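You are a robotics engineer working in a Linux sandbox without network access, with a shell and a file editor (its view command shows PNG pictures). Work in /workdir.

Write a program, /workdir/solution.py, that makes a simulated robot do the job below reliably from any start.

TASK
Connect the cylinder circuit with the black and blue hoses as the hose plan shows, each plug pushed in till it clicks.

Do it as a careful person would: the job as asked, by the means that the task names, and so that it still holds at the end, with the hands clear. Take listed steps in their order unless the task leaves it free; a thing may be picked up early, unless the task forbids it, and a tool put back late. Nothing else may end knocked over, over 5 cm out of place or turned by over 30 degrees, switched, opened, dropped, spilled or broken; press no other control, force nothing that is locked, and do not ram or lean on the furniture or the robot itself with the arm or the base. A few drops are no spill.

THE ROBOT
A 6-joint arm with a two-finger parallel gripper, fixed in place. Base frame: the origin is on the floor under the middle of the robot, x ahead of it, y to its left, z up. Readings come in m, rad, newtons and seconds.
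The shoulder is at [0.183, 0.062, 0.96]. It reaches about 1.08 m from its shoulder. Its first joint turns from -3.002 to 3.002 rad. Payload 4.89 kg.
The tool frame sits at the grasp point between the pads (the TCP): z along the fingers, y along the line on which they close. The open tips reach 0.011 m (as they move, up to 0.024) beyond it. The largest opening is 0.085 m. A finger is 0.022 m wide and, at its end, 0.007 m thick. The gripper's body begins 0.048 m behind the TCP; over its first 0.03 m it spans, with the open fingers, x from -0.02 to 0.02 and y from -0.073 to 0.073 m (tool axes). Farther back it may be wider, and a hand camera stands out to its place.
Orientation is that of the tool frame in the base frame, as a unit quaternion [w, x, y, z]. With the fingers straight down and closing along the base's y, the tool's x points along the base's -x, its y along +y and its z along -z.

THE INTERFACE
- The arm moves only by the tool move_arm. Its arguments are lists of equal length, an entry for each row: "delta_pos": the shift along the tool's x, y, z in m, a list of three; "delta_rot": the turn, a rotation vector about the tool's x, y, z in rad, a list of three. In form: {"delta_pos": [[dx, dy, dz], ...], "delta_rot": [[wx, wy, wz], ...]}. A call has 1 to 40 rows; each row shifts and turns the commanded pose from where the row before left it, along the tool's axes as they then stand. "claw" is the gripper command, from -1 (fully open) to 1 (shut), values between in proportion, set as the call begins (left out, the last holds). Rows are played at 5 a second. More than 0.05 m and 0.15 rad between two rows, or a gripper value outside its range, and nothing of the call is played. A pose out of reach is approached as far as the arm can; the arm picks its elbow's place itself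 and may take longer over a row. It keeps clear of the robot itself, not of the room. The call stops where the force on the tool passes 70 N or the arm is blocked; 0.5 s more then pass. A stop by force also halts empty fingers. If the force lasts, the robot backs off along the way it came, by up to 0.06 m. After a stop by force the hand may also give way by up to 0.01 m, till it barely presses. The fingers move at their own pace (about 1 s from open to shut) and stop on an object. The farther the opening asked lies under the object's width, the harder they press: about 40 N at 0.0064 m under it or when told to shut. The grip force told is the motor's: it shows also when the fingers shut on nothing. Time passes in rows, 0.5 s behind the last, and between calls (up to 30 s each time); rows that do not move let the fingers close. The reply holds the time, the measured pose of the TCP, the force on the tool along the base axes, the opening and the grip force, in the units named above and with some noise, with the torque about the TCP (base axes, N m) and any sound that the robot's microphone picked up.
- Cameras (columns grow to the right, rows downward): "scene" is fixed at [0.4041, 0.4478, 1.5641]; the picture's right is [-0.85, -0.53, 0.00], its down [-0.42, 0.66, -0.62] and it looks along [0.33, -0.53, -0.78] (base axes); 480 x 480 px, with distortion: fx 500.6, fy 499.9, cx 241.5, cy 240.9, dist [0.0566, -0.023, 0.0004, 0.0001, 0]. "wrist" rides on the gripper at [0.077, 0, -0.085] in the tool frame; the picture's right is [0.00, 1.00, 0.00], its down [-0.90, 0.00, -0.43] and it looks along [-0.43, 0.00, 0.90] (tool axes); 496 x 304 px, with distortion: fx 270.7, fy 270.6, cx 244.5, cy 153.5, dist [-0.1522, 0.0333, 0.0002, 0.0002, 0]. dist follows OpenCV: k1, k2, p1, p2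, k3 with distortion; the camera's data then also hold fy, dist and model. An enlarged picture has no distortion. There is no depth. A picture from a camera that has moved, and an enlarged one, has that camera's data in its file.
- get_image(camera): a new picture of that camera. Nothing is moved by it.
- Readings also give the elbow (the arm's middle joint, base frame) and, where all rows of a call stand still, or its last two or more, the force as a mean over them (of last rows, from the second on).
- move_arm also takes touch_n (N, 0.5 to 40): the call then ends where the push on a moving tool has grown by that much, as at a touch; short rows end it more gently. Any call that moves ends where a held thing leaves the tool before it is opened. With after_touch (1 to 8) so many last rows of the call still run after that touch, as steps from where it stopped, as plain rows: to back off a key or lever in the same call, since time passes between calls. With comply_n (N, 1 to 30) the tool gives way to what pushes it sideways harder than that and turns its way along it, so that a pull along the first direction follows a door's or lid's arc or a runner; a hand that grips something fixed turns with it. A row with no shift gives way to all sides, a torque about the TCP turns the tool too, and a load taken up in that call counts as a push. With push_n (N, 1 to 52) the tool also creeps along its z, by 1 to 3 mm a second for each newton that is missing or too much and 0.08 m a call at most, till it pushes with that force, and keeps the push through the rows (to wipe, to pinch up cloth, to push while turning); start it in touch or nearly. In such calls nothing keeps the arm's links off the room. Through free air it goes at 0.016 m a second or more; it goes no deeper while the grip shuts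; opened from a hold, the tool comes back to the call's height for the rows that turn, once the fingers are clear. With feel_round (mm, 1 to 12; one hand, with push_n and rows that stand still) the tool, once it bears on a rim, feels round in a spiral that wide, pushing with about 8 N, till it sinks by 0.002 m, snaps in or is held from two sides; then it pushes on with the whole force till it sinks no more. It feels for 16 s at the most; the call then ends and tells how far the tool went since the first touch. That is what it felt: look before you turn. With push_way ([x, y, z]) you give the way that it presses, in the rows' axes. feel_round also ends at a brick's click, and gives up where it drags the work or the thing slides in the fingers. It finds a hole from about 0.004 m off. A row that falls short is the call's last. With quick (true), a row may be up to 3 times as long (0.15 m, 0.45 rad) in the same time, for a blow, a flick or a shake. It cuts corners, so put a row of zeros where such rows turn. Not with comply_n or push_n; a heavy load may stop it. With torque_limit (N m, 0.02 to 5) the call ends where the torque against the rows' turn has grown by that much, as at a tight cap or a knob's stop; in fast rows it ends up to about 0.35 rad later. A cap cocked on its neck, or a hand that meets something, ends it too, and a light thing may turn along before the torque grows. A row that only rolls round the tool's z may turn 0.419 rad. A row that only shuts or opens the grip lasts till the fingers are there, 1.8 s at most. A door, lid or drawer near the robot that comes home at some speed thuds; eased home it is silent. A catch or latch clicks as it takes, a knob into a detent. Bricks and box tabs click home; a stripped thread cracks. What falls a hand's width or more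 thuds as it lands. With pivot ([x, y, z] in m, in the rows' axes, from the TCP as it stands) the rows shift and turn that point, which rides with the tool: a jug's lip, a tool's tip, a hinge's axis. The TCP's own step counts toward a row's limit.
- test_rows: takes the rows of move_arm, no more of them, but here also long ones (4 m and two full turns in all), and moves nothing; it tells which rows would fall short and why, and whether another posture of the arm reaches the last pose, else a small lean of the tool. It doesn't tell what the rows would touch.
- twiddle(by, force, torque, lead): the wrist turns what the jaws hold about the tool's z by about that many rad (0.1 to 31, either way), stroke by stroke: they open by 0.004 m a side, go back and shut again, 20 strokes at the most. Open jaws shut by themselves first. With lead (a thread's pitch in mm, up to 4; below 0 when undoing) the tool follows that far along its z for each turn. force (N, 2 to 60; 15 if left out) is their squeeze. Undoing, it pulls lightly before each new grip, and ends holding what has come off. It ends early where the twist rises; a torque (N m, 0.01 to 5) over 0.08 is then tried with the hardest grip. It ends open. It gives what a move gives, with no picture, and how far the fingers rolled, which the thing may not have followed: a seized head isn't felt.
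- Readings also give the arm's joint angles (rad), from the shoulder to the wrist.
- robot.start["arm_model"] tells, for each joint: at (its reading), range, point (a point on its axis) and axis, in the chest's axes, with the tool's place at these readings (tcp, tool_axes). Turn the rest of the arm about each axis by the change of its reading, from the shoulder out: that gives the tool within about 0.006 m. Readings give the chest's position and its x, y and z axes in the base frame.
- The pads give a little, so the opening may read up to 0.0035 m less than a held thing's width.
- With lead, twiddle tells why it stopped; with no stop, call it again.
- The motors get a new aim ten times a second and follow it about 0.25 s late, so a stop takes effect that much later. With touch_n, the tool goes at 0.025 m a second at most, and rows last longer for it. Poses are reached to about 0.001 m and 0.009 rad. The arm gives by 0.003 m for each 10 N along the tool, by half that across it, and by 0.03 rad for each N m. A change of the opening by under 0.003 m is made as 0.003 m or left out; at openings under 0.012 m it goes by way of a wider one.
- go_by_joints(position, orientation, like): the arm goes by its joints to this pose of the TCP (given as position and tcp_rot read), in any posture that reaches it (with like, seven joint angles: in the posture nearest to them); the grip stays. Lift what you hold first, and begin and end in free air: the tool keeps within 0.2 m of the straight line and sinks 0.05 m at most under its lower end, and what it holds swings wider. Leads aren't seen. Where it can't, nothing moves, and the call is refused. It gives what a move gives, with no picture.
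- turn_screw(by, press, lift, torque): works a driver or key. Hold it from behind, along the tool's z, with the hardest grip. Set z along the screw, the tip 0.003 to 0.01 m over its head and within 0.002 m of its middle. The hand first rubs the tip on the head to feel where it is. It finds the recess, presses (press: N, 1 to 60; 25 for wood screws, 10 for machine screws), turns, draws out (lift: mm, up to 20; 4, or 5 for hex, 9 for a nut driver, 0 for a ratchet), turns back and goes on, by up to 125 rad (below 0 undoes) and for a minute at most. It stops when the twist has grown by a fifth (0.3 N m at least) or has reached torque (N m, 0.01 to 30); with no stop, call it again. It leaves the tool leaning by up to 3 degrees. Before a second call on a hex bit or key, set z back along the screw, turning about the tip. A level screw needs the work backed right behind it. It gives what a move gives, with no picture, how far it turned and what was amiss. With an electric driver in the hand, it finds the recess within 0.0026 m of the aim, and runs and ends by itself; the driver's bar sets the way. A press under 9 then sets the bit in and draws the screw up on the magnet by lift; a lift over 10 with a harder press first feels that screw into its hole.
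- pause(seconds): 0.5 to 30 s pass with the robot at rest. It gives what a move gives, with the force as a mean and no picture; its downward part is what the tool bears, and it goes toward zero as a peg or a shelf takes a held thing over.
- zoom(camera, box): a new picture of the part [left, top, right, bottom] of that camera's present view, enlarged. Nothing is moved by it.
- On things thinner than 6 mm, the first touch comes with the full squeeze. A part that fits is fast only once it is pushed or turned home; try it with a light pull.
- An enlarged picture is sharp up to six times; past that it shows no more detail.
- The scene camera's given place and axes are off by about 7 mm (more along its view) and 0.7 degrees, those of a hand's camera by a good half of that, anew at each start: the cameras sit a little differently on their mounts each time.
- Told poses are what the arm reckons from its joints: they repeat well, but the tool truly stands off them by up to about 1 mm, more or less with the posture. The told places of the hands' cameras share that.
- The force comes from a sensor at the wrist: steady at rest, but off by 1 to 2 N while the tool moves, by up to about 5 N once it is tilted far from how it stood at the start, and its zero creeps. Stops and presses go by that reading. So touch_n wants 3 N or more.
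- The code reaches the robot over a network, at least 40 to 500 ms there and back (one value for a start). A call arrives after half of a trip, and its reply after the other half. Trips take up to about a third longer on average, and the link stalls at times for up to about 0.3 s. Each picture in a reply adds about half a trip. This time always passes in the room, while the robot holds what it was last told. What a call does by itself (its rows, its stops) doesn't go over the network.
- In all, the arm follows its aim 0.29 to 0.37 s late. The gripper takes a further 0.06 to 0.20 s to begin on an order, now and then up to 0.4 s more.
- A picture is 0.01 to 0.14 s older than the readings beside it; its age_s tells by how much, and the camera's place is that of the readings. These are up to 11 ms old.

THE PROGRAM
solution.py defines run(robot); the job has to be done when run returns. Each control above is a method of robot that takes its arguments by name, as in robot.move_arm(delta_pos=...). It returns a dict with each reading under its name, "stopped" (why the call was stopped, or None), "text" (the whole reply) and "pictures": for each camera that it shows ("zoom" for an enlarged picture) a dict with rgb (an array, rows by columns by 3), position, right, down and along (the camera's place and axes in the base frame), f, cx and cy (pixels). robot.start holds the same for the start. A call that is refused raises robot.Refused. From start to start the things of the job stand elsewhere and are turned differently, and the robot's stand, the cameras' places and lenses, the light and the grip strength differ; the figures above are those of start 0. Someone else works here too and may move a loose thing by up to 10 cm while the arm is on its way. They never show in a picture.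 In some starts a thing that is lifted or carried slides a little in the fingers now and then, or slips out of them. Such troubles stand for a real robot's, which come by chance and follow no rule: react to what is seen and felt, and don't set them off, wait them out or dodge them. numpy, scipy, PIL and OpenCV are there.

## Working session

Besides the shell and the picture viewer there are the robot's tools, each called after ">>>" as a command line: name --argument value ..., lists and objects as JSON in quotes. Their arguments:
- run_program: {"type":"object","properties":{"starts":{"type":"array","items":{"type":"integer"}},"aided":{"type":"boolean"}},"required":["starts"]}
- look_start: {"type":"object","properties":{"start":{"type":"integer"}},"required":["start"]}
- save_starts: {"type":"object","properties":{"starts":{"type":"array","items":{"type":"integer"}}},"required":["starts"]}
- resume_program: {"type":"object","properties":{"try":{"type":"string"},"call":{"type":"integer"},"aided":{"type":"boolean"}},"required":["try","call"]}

Start 0 reads:
time_s: 0.0
position: [0.3455, -0.2712, 1.0313]
tcp_rot: [0.0, 0.0, 1.0, 0.0]
ft_force: [0.0, 0.0, 0.0]
wrist_torque: [0.0, 0.0, 0.0]
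finger_gap: 0.0852
grasp_force: 0.1
joint angles: [-1.107, -0.26, 0.0, 2.082, 1.82, 1.571, -1.107]
elbow: [0.0171, 0.1011, 1.371]
chest position: [-0.0001, -0.0002, 0.96]
chest axes: [[1.0, -0.0002, 0.0], [0.0002, 1.0, 0.0], [0.0, 0.0, 1.0]]
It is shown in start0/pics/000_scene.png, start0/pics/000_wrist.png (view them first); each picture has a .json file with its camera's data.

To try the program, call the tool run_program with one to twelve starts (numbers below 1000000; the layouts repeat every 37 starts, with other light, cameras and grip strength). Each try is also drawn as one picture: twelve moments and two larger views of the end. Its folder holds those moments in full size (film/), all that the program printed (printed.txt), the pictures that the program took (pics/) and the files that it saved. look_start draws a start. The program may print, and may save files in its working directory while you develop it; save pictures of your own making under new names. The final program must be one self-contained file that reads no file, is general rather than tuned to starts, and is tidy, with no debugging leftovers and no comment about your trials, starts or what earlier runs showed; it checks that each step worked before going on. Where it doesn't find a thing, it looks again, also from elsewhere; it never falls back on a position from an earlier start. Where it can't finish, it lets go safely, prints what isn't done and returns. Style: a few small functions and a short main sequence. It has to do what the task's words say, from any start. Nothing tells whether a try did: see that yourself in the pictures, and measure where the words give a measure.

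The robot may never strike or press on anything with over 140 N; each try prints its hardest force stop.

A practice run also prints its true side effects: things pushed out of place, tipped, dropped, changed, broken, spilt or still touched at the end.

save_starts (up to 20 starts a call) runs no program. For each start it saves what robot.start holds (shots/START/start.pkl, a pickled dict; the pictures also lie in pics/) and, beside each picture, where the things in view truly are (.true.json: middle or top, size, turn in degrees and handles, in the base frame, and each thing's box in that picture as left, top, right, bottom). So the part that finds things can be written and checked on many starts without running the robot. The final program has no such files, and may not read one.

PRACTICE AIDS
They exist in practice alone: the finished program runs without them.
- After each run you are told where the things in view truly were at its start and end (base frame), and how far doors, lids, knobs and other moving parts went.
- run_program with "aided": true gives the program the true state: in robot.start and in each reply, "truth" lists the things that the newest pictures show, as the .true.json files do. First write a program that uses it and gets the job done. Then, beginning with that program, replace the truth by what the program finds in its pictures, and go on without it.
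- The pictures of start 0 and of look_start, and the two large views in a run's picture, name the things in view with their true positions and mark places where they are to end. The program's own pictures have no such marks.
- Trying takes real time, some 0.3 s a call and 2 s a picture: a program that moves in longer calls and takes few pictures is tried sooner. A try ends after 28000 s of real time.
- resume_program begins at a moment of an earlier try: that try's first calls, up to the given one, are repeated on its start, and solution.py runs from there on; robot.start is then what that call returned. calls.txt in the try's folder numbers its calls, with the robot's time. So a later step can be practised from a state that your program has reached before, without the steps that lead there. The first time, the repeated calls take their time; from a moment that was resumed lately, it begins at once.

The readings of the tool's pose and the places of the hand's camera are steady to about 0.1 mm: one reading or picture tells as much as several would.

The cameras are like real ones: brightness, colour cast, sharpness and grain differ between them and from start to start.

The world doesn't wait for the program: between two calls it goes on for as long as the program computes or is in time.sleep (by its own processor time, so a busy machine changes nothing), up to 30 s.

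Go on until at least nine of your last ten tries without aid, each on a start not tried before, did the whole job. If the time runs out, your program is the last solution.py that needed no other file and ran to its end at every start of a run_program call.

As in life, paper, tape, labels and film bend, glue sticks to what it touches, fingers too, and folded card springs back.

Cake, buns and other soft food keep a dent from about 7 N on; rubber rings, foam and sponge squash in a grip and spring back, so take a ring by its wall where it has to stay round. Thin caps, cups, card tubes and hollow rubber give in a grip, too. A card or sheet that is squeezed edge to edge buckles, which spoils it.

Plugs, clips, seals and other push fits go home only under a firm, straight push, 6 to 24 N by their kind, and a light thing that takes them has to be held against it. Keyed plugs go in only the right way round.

```bash
cd /workdir; ls -laR . | head -50; cat start0/pics/*.json; nproc; free -g; python3 -c "import cv2, scipy, numpy; print(cv2.__version__, scipy.__version__, numpy.__version__)"; pip list 2>/dev/null
```

```text
.:
total 16
drwxr-xr-x  4 agent agent 4096 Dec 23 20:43 .
drwxr-xr-x 22 root  root  4096 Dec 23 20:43 ..
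drwxr-xr-x  2 agent agent 4096 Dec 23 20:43 pics
drwxr-xr-x  3 agent agent 4096 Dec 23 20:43 start0

./pics:
total 8
drwxr-xr-x 2 agent agent 4096 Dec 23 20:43 .
drwxr-xr-x 4 agent agent 4096 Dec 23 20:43 ..

./start0:
total 12
drwxr-xr-x 3 agent agent 4096 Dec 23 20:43 .
drwxr-xr-x 4 agent agent 4096 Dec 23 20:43 ..
drwxr-xr-x 2 agent agent 4096 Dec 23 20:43 pics

./start0/pics:
total 524
drwxr-xr-x 2 agent agent   4096 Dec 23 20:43 .
drwxr-xr-x 3 agent agent   4096 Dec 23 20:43 ..
-rw-r--r-- 1 agent agent    276 Jan  1  1970 000_scene.json
-rw-r--r-- 1 agent agent 348808 Jan  1  1970 000_scene.png
-rw-r--r-- 1 agent agent    274 Jan  1  1970 000_wrist.json
-rw-r--r-- 1 agent agent 167186 Jan  1  1970 000_wrist.png
{"position": [0.4041, 0.4478, 1.5641], "right": [-0.8456, -0.5338, 0.0], "down": [-0.4176, 0.6616, -0.6228], "along": [0.3325, -0.5267, -0.7824], "f": 500.6, "cx": 241.5, "cy": 240.9, "fy": 499.9, "dist": [0.0566, -0.023, 0.0004, 0.0001, 0], "model": "radial", "age_s": 0.097}{"position": [0.2689, -0.2714, 1.1158], "right": [-0.0005, 1.0, 0.0001], "down": [0.9025, 0.0005, 0.4306], "along": [0.4306, 0.0003, -0.9025], "f": 270.7, "cx": 244.5, "cy": 153.5, "fy": 270.6, "dist": [-0.1522, 0.0333, 0.0002, 0.0002, 0], "model": "radial", "age_s": 0.049}2
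               total        used        free      shared  buff/cache   available
Mem:               3           0           3           0           0           3
Swap:              0           0           0
4.12.0 1.16.1 2.3.5
```

View /workdir/start0/pics/000_scene.png

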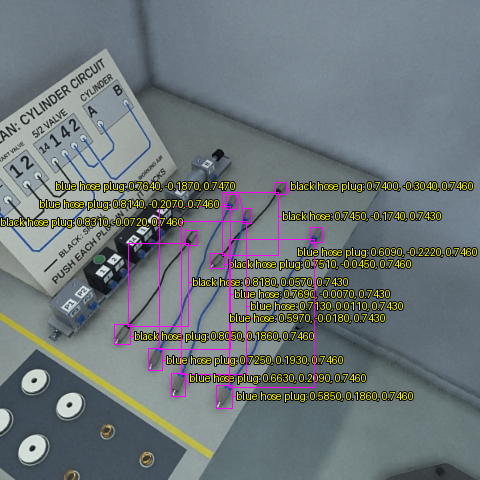

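View /workdir/start0/pics/000_wrist.png

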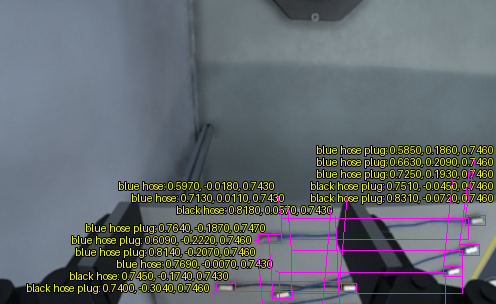

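>>> save_starts --starts '[0,1,2,3,4,5,6,7,8,9,10,11,12,13,14,15,16,17,18,19]'

```text
shots/0: start.pkl, pics/000_scene.true.json, pics/000_wrist.true.json
shots/1: start.pkl, pics/000_scene.true.json, pics/000_wrist.true.json
shots/2: start.pkl, pics/000_scene.true.json, pics/000_wrist.true.json
shots/3: start.pkl, pics/000_scene.true.json, pics/000_wrist.true.json
shots/4: start.pkl, pics/000_scene.true.json, pics/000_wrist.true.json
shots/5: start.pkl, pics/000_scene.true.json, pics/000_wrist.true.json
shots/6: start.pkl, pics/000_scene.true.json, pics/000_wrist.true.json
shots/7: start.pkl, pics/000_scene.true.json, pics/000_wrist.true.json
shots/8: start.pkl, pics/000_scene.true.json, pics/000_wrist.true.json
shots/9: start.pkl, pics/000_scene.true.json, pics/000_wrist.true.json
shots/10: start.pkl, pics/000_scene.true.json, pics/000_wrist.true.json
shots/11: start.pkl, pics/000_scene.true.json, pics/000_wrist.true.json
shots/12: start.pkl, pics/000_scene.true.json, pics/000_wrist.true.json
shots/13: start.pkl, pics/000_scene.true.json, pics/000_wrist.true.json
shots/14: start.pkl, pics/000_scene.true.json, pics/000_wrist.true.json
shots/15: start.pkl, pics/000_scene.true.json, pics/000_wrist.true.json
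shots/16: start.pkl, pics/000_scene.true.json, pics/000_wrist.true.json
shots/17: start.pkl, pics/000_scene.true.json, pics/000_wrist.true.json
shots/18: start.pkl, pics/000_scene.true.json, pics/000_wrist.true.json
shots/19: start.pkl, pics/000_scene.true.json, pics/000_wrist.true.json
```

>>> look_start --start 1

```text
time_s: 0.0
position: [0.471, -0.2554, 1.1103]
tcp_rot: [0.0, 0.0, 1.0, 0.0]
ft_force: [0.0, 0.0, 0.0]
wrist_torque: [0.0, 0.0, 0.0]
finger_gap: 0.0851
grasp_force: 0.0
joint angles: [-0.836, -0.061, 0.0, 1.712, 1.653, 1.571, -0.836]
elbow: [0.048, 0.0238, 1.3839]
chest position: [-0.0001, -0.0001, 0.9598]
chest axes: [[1.0, -0.0002, 0.0], [0.0002, 1.0, 0.0], [0.0, 0.0, 1.0]]
pictures: runs/002_start1/pics/000_scene.png, runs/002_start1/pics/000_wrist.png
```

```bash
cd /workdir; ls shots/0 shots/0/pics; cat shots/0/pics/000_scene.true.json; python3 -c "
import pickle
d=pickle.load(open('shots/0/start.pkl','rb'))
for k,v in d.items():
    if k=='pictures':
        for c,p in v.items(): print(c,{a:(b if a!='rgb' else b.shape) for a,b in p.items()})
    else: print(k,v)
"
python3 -c "
import pickle,numpy as np,cv2
ims=[pickle.load(open(f'shots/{i}/start.pkl','rb'))['pictures']['scene']['rgb'] for i in range(20)]
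for j in range(2):
    m=np.vstack([np.hstack(ims[j*9+r*3:j*9+r*3+3]) for r in range(3)])
    cv2.imwrite(f'pics/m{j}.png',m[:,:,::-1])
"
```

```text
shots/0:
pics
start.pkl

shots/0/pics:
000_scene.json
000_scene.png
000_scene.true.json
000_wrist.json
000_wrist.png
000_wrist.true.json
{"time_s": 0.0, "things": [{"name": "black hose", "centre": [0.818, 0.057, 0.743], "corners": [[0.829, -0.052, 0.746], [0.807, 0.167, 0.746], [0.807, 0.167, 0.746], [0.829, -0.052, 0.746]], "top_z": 0.746, "box": [128, 243, 188, 326]}, {"name": "black hose plug", "centre": [0.805, 0.186, 0.746], "size": [0.013, 0.015, 0.04], "yaw": -177.0, "tilt": 90, "foot_top_z": [0.74, 0.753], "box": [114, 324, 130, 344]}, {"name": "black hose plug", "centre": [0.831, -0.072, 0.746], "size": [0.013, 0.015, 0.04], "yaw": -176.0, "tilt": 90, "foot_top_z": [0.74, 0.753], "box": [185, 230, 197, 245]}, {"name": "black hose", "centre": [0.745, -0.174, 0.743], "corners": [[0.75, -0.065, 0.746], [0.75, -0.065, 0.746], [0.741, -0.284, 0.746], [0.741, -0.284, 0.746]], "top_z": 0.746, "box": [222, 192, 278, 255]}, {"name": "black hose plug", "centre": [0.751, -0.045, 0.746], "size": [0.013, 0.015, 0.04], "yaw": 179.0, "tilt": 90, "foot_top_z": [0.74, 0.753], "box": [210, 253, 224, 268]}, {"name": "black hose plug", "centre": [0.74, -0.304, 0.746], "size": [0.013, 0.015, 0.04], "yaw": 176.0, "tilt": 90, "foot_top_z": [0.74, 0.753], "box": [275, 182, 286, 194]}, {"name": "blue hose", "centre": [0.769, -0.007, 0.743], "corners": [[0.81, -0.187, 0.746], [0.729, 0.174, 0.746], [0.729, 0.174, 0.746], [0.81, -0.187, 0.746]], "top_z": 0.746, "box": [159, 206, 230, 349]}, {"name": "blue hose plug", "centre": [0.725, 0.193, 0.746], "size": [0.013, 0.015, 0.04], "yaw": -172.0, "tilt": 90, "foot_top_z": [0.74, 0.753], "box":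 [148, 348, 162, 370]}, {"name": "blue hose plug", "centre": [0.814, -0.207, 0.746], "size": [0.013, 0.015, 0.04], "yaw": -173.0, "tilt": 90, "foot_top_z": [0.74, 0.753], "box": [226, 194, 237, 209]}, {"name": "blue hose", "centre": [0.713, 0.011, 0.743], "corners": [[0.758, -0.168, 0.748], [0.667, 0.19, 0.746], [0.667, 0.19, 0.746], [0.758, -0.168, 0.748]], "top_z": 0.748, "box": [181, 221, 246, 374]}, {"name": "blue hose plug", "centre": [0.663, 0.209, 0.746], "size": [0.013, 0.015, 0.04], "yaw": -171.0, "tilt": 90, "foot_top_z": [0.74, 0.753], "box": [171, 373, 185, 396]}, {"name": "blue hose plug", "centre": [0.764, -0.187, 0.747], "size": [0.013, 0.015, 0.04], "yaw": -74.0, "tilt": 88, "foot_top_z": [0.74, 0.754], "box": [242, 208, 251, 223]}, {"name": "blue hose", "centre": [0.597, -0.018, 0.743], "corners": [[0.608, -0.203, 0.746], [0.586, 0.167, 0.746], [0.586, 0.167, 0.746], [0.608, -0.203, 0.746]], "top_z": 0.746, "box": [229, 239, 314, 387]}, {"name": "blue hose plug", "centre": [0.585, 0.186, 0.746], "size": [0.013, 0.015, 0.04], "yaw": 178.0, "tilt": 90, "foot_top_z": [0.74, 0.753], "box": [216, 385, 232, 408]}, {"name": "blue hose plug", "centre": [0.609, -0.222, 0.746], "size": [0.013, 0.015, 0.04], "yaw": 178.0, "tilt": 90, "foot_top_z": [0.74, 0.753], "box": [310, 227, 322, 242]}]}stopped None
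text time_s: 0.0
position: [0.3455, -0.2712, 1.0313]
tcp_rot: [0.0, 0.0, 1.0, 0.0]
ft_force: [0.0, 0.0, 0.0]
wrist_torque: [0.0, 0.0, 0.0]
finger_gap: 0.0852
grasp_force: 0.1
joint angles: [-1.107, -0.26, 0.0, 2.082, 1.82, 1.571, -1.107]
elbow: [0.0171, 0.1011, 1.371]
chest position: [-0.0001, -0.0002, 0.96]
chest axes: [[1.0, -0.0002, 0.0], [0.0002, 1.0, 0.0], [0.0, 0.0, 1.0]]
time_s 0.0
position [0.3455, -0.2712, 1.0313]
tcp_rot [0.0, 0.0, 1.0, 0.0]
ft_force [0.0, 0.0, 0.0]
wrist_torque [0.0, 0.0, 0.0]
finger_gap 0.0852
grasp_force 0.1
joint angles [-1.107, -0.26, 0.0, 2.082, 1.82, 1.571, -1.107]
elbow [0.0171, 0.1011, 1.371]
chest position [-0.0001, -0.0002, 0.96]
chest axes [[1.0, -0.0002, 0.0], [0.0002, 1.0, 0.0], [0.0, 0.0, 1.0]]
scene {'position': array([0.4041, 0.4478, 1.5641]), 'right': array([-0.8456, -0.5338,  0.    ]), 'down': array([-0.4176,  0.6616, -0.6228]), 'along': array([ 0.3325, -0.5267, -0.7824]), 'f': 500.6, 'cx': 241.5, 'cy': 240.9, 'fy': 499.9, 'dist': array([ 0.0566, -0.023 ,  0.0004,  0.0001,  0.    ]), 'model': 'radial', 'age_s': 0.097, 'rgb': (480, 480, 3)}
wrist {'position': array([ 0.2689, -0.2714,  1.1158]), 'right': array([-5.e-04,  1.e+00,  1.e-04]), 'down': array([9.025e-01, 5.000e-04, 4.306e-01]), 'along': array([ 4.306e-01,  3.000e-04, -9.025e-01]), 'f': 270.7, 'cx': 244.5, 'cy': 153.5, 'fy': 270.6, 'dist': array([-0.1522,  0.0333,  0.0002,  0.0002,  0.    ]), 'model': 'radial', 'age_s': 0.049, 'rgb': (304, 496, 3)}
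arm_model {'at': [-1.10636, -0.2604, 0.0, 2.082, 1.82125, 1.57062, -1.10602], 'range': [[-2.96706, 2.96706], [-1.65806, 1.95477], [0.0, 0.0], [0.03491, 2.86234], [-1.15192, 4.76475], [-2.96706, 2.96706], [-3.05433, 3.05433]], 'point': [[0.06, 0.0, 0.0], [0.1834, 0.0618, 0.0], [0.1834, 0.0618, 0.0], [0.0172, 0.101, 0.4107], [0.1874, -0.2385, 0.3134], [0.3009, -0.1816, 0.3134], [0.3457, -0.271, 0.2133]], 'axis': [[0.0, 0.0, 1.0], [0.894, 0.448, 0.0], [0.0, 0.0, 0.0], [0.894, 0.448, 0.0], [-0.894, -0.448, 0.0], [-0.448, 0.894, 0.0004], [-0.0001, 0.0005, -1.0]], 'slides': [False, False, False, False, False, False, False], 'tcp': [0.3457, -0.2709, 0.0713], 'tool_axes': [[-1.0, 0.0004, 0.0001], [0.0004, 1.0, 0.0005], [-0.0001, 0.0005, -1.0]]}
```

View /workdir/pics/m0.png

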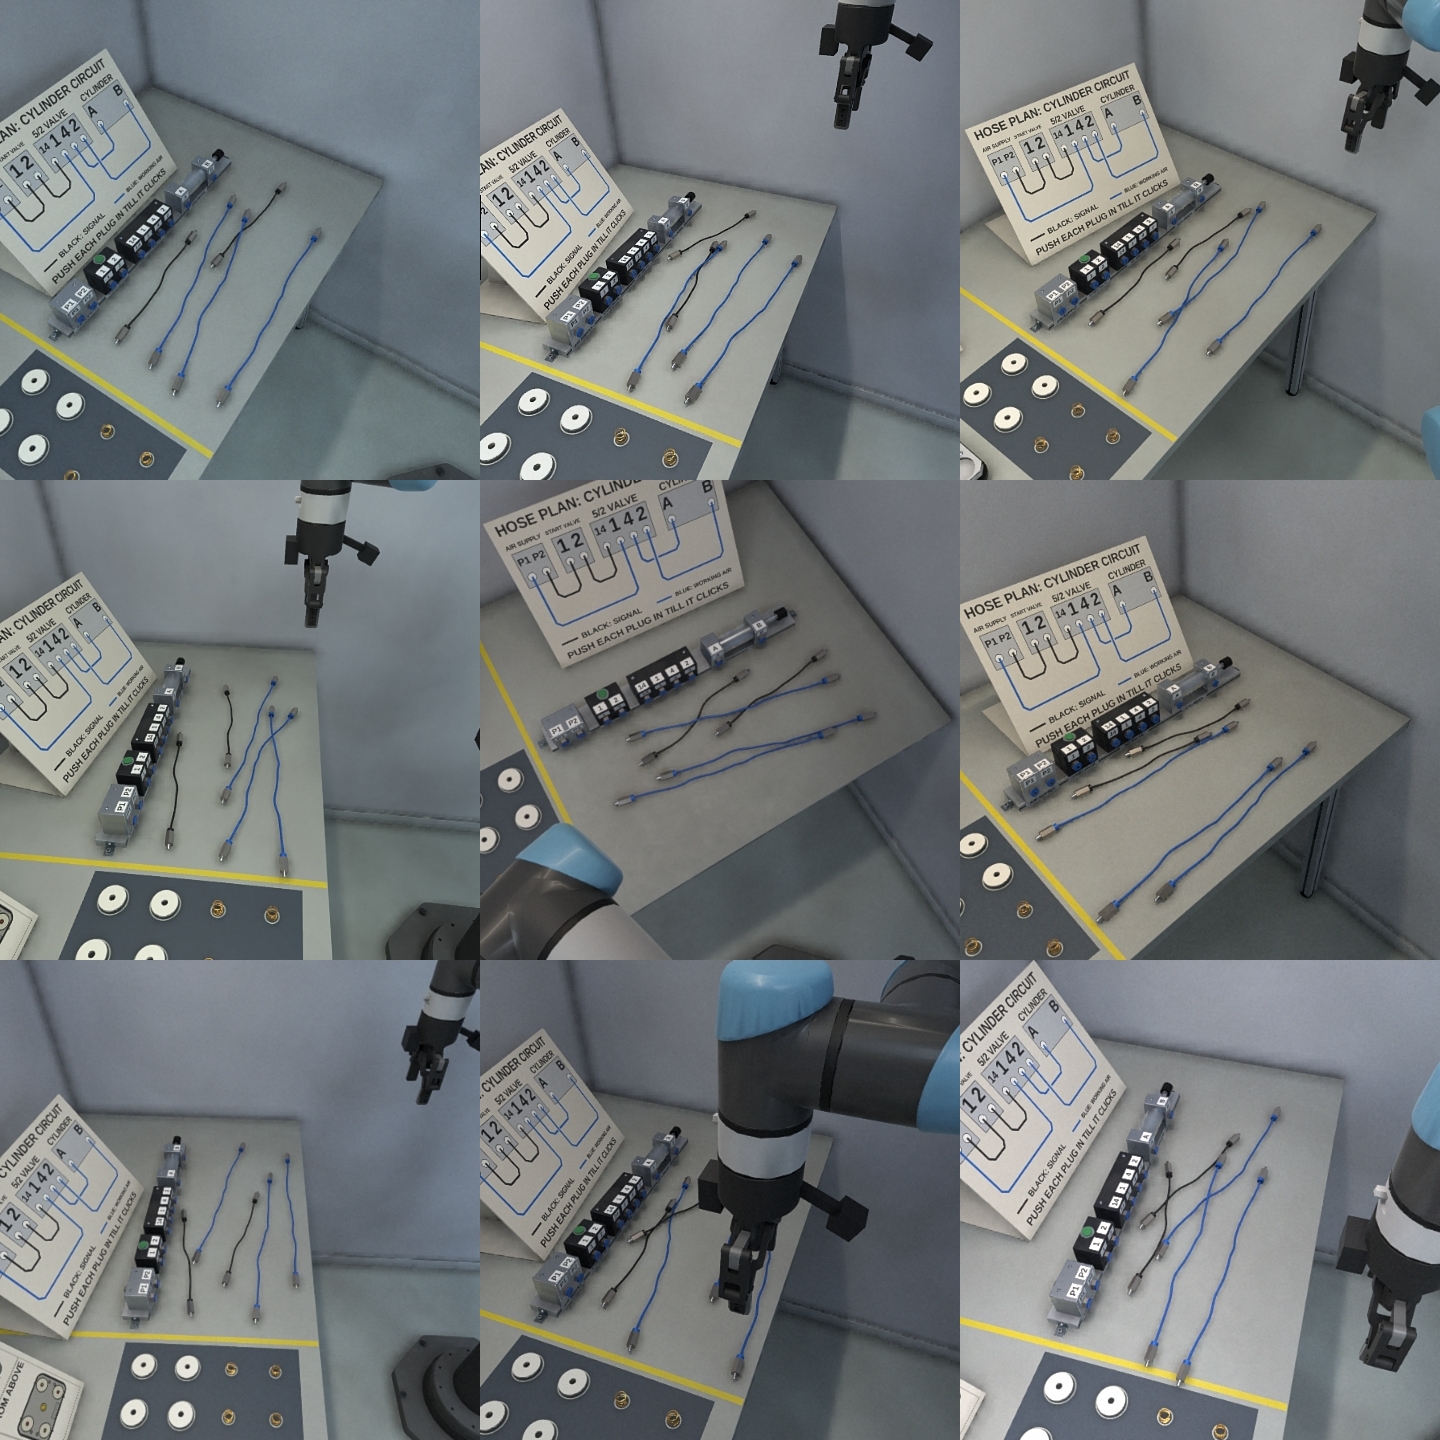

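View /workdir/pics/m1.png

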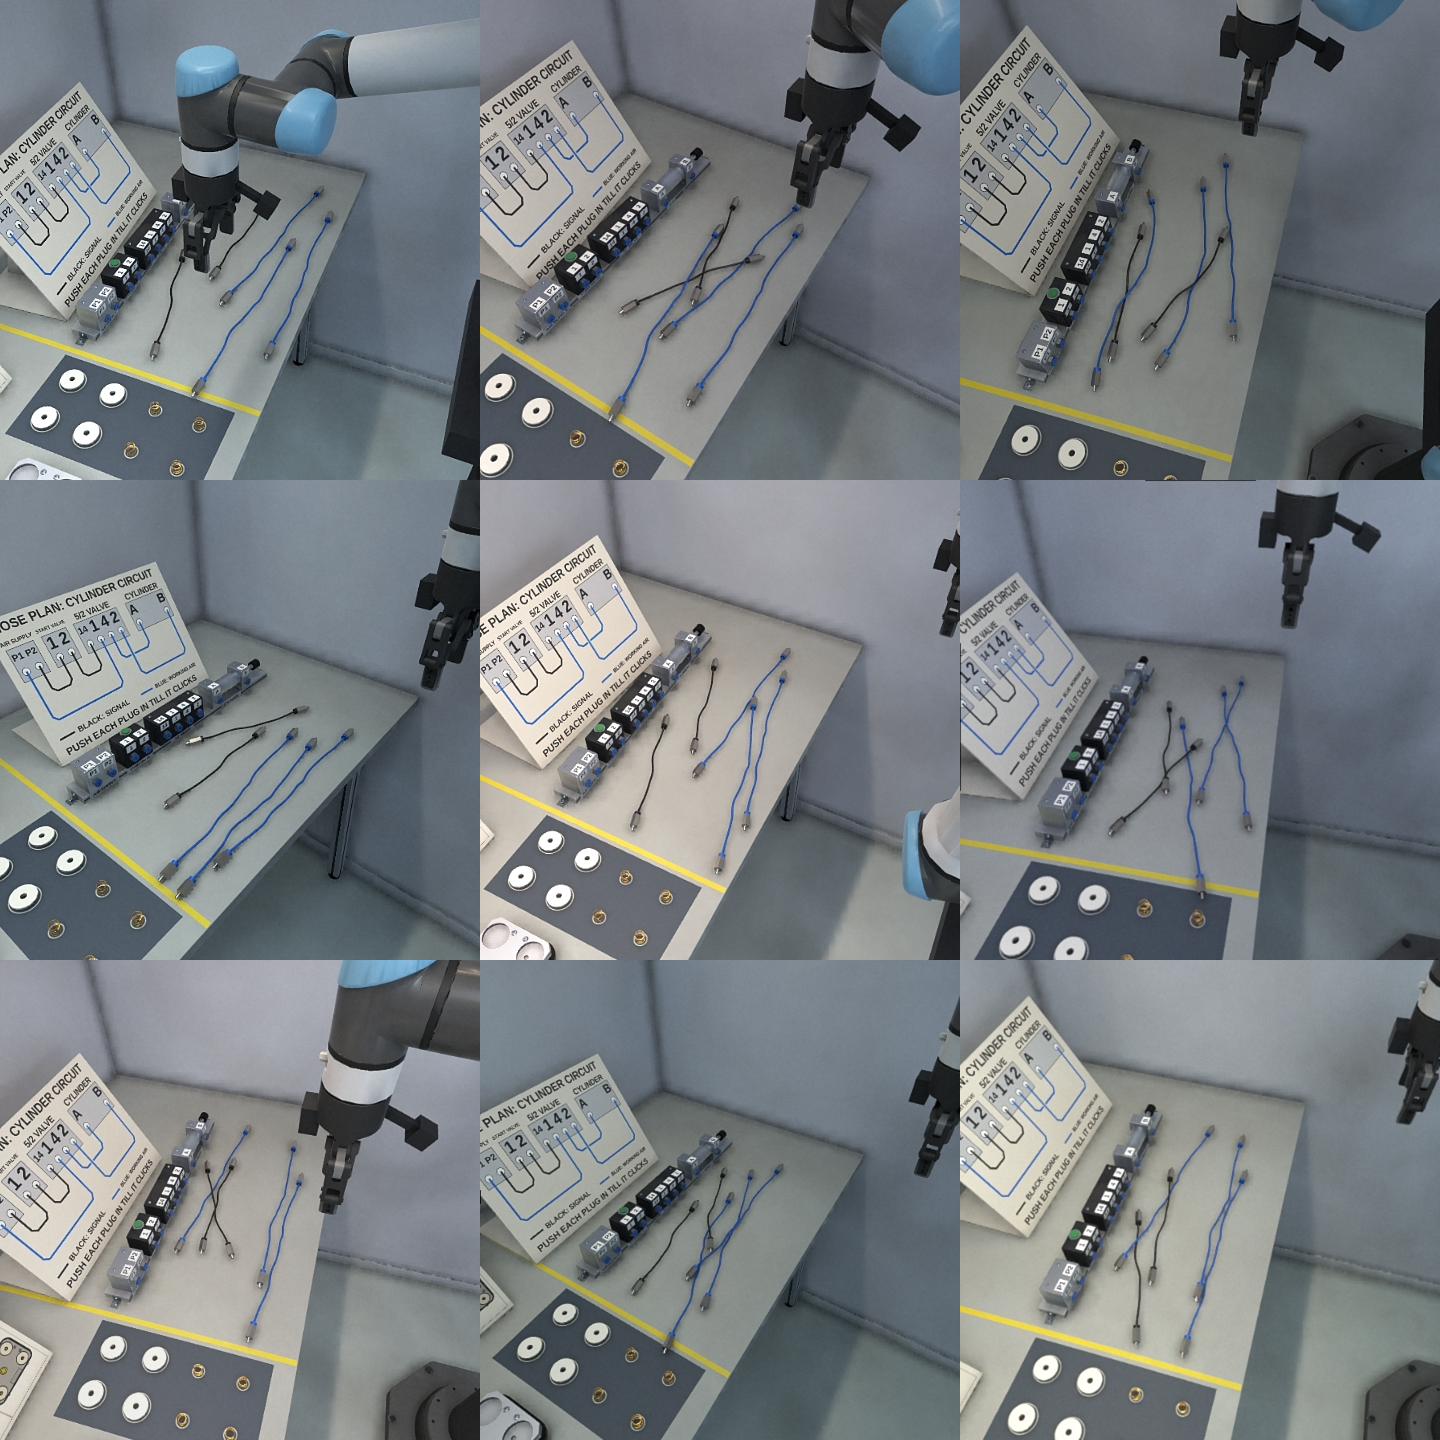

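>>> save_starts --starts '[20,21,22,23,24,25,26,27,28,29,30,31,32,33,34,35,36]'

```text
shots/20: start.pkl, pics/000_scene.true.json, pics/000_wrist.true.json
shots/21: start.pkl, pics/000_scene.true.json, pics/000_wrist.true.json
shots/22: start.pkl, pics/000_scene.true.json, pics/000_wrist.true.json
shots/23: start.pkl, pics/000_scene.true.json, pics/000_wrist.true.json
shots/24: start.pkl, pics/000_scene.true.json, pics/000_wrist.true.json
shots/25: start.pkl, pics/000_scene.true.json, pics/000_wrist.true.json
shots/26: start.pkl, pics/000_scene.true.json, pics/000_wrist.true.json
shots/27: start.pkl, pics/000_scene.true.json, pics/000_wrist.true.json
shots/28: start.pkl, pics/000_scene.true.json, pics/000_wrist.true.json
shots/29: start.pkl, pics/000_scene.true.json, pics/000_wrist.true.json
shots/30: start.pkl, pics/000_scene.true.json, pics/000_wrist.true.json
shots/31: start.pkl, pics/000_scene.true.json, pics/000_wrist.true.json
shots/32: start.pkl, pics/000_scene.true.json, pics/000_wrist.true.json
shots/33: start.pkl, pics/000_scene.true.json, pics/000_wrist.true.json
shots/34: start.pkl, pics/000_scene.true.json, pics/000_wrist.true.json
shots/35: start.pkl, pics/000_scene.true.json, pics/000_wrist.true.json
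shots/36: start.pkl, pics/000_scene.true.json, pics/000_wrist.true.json
```

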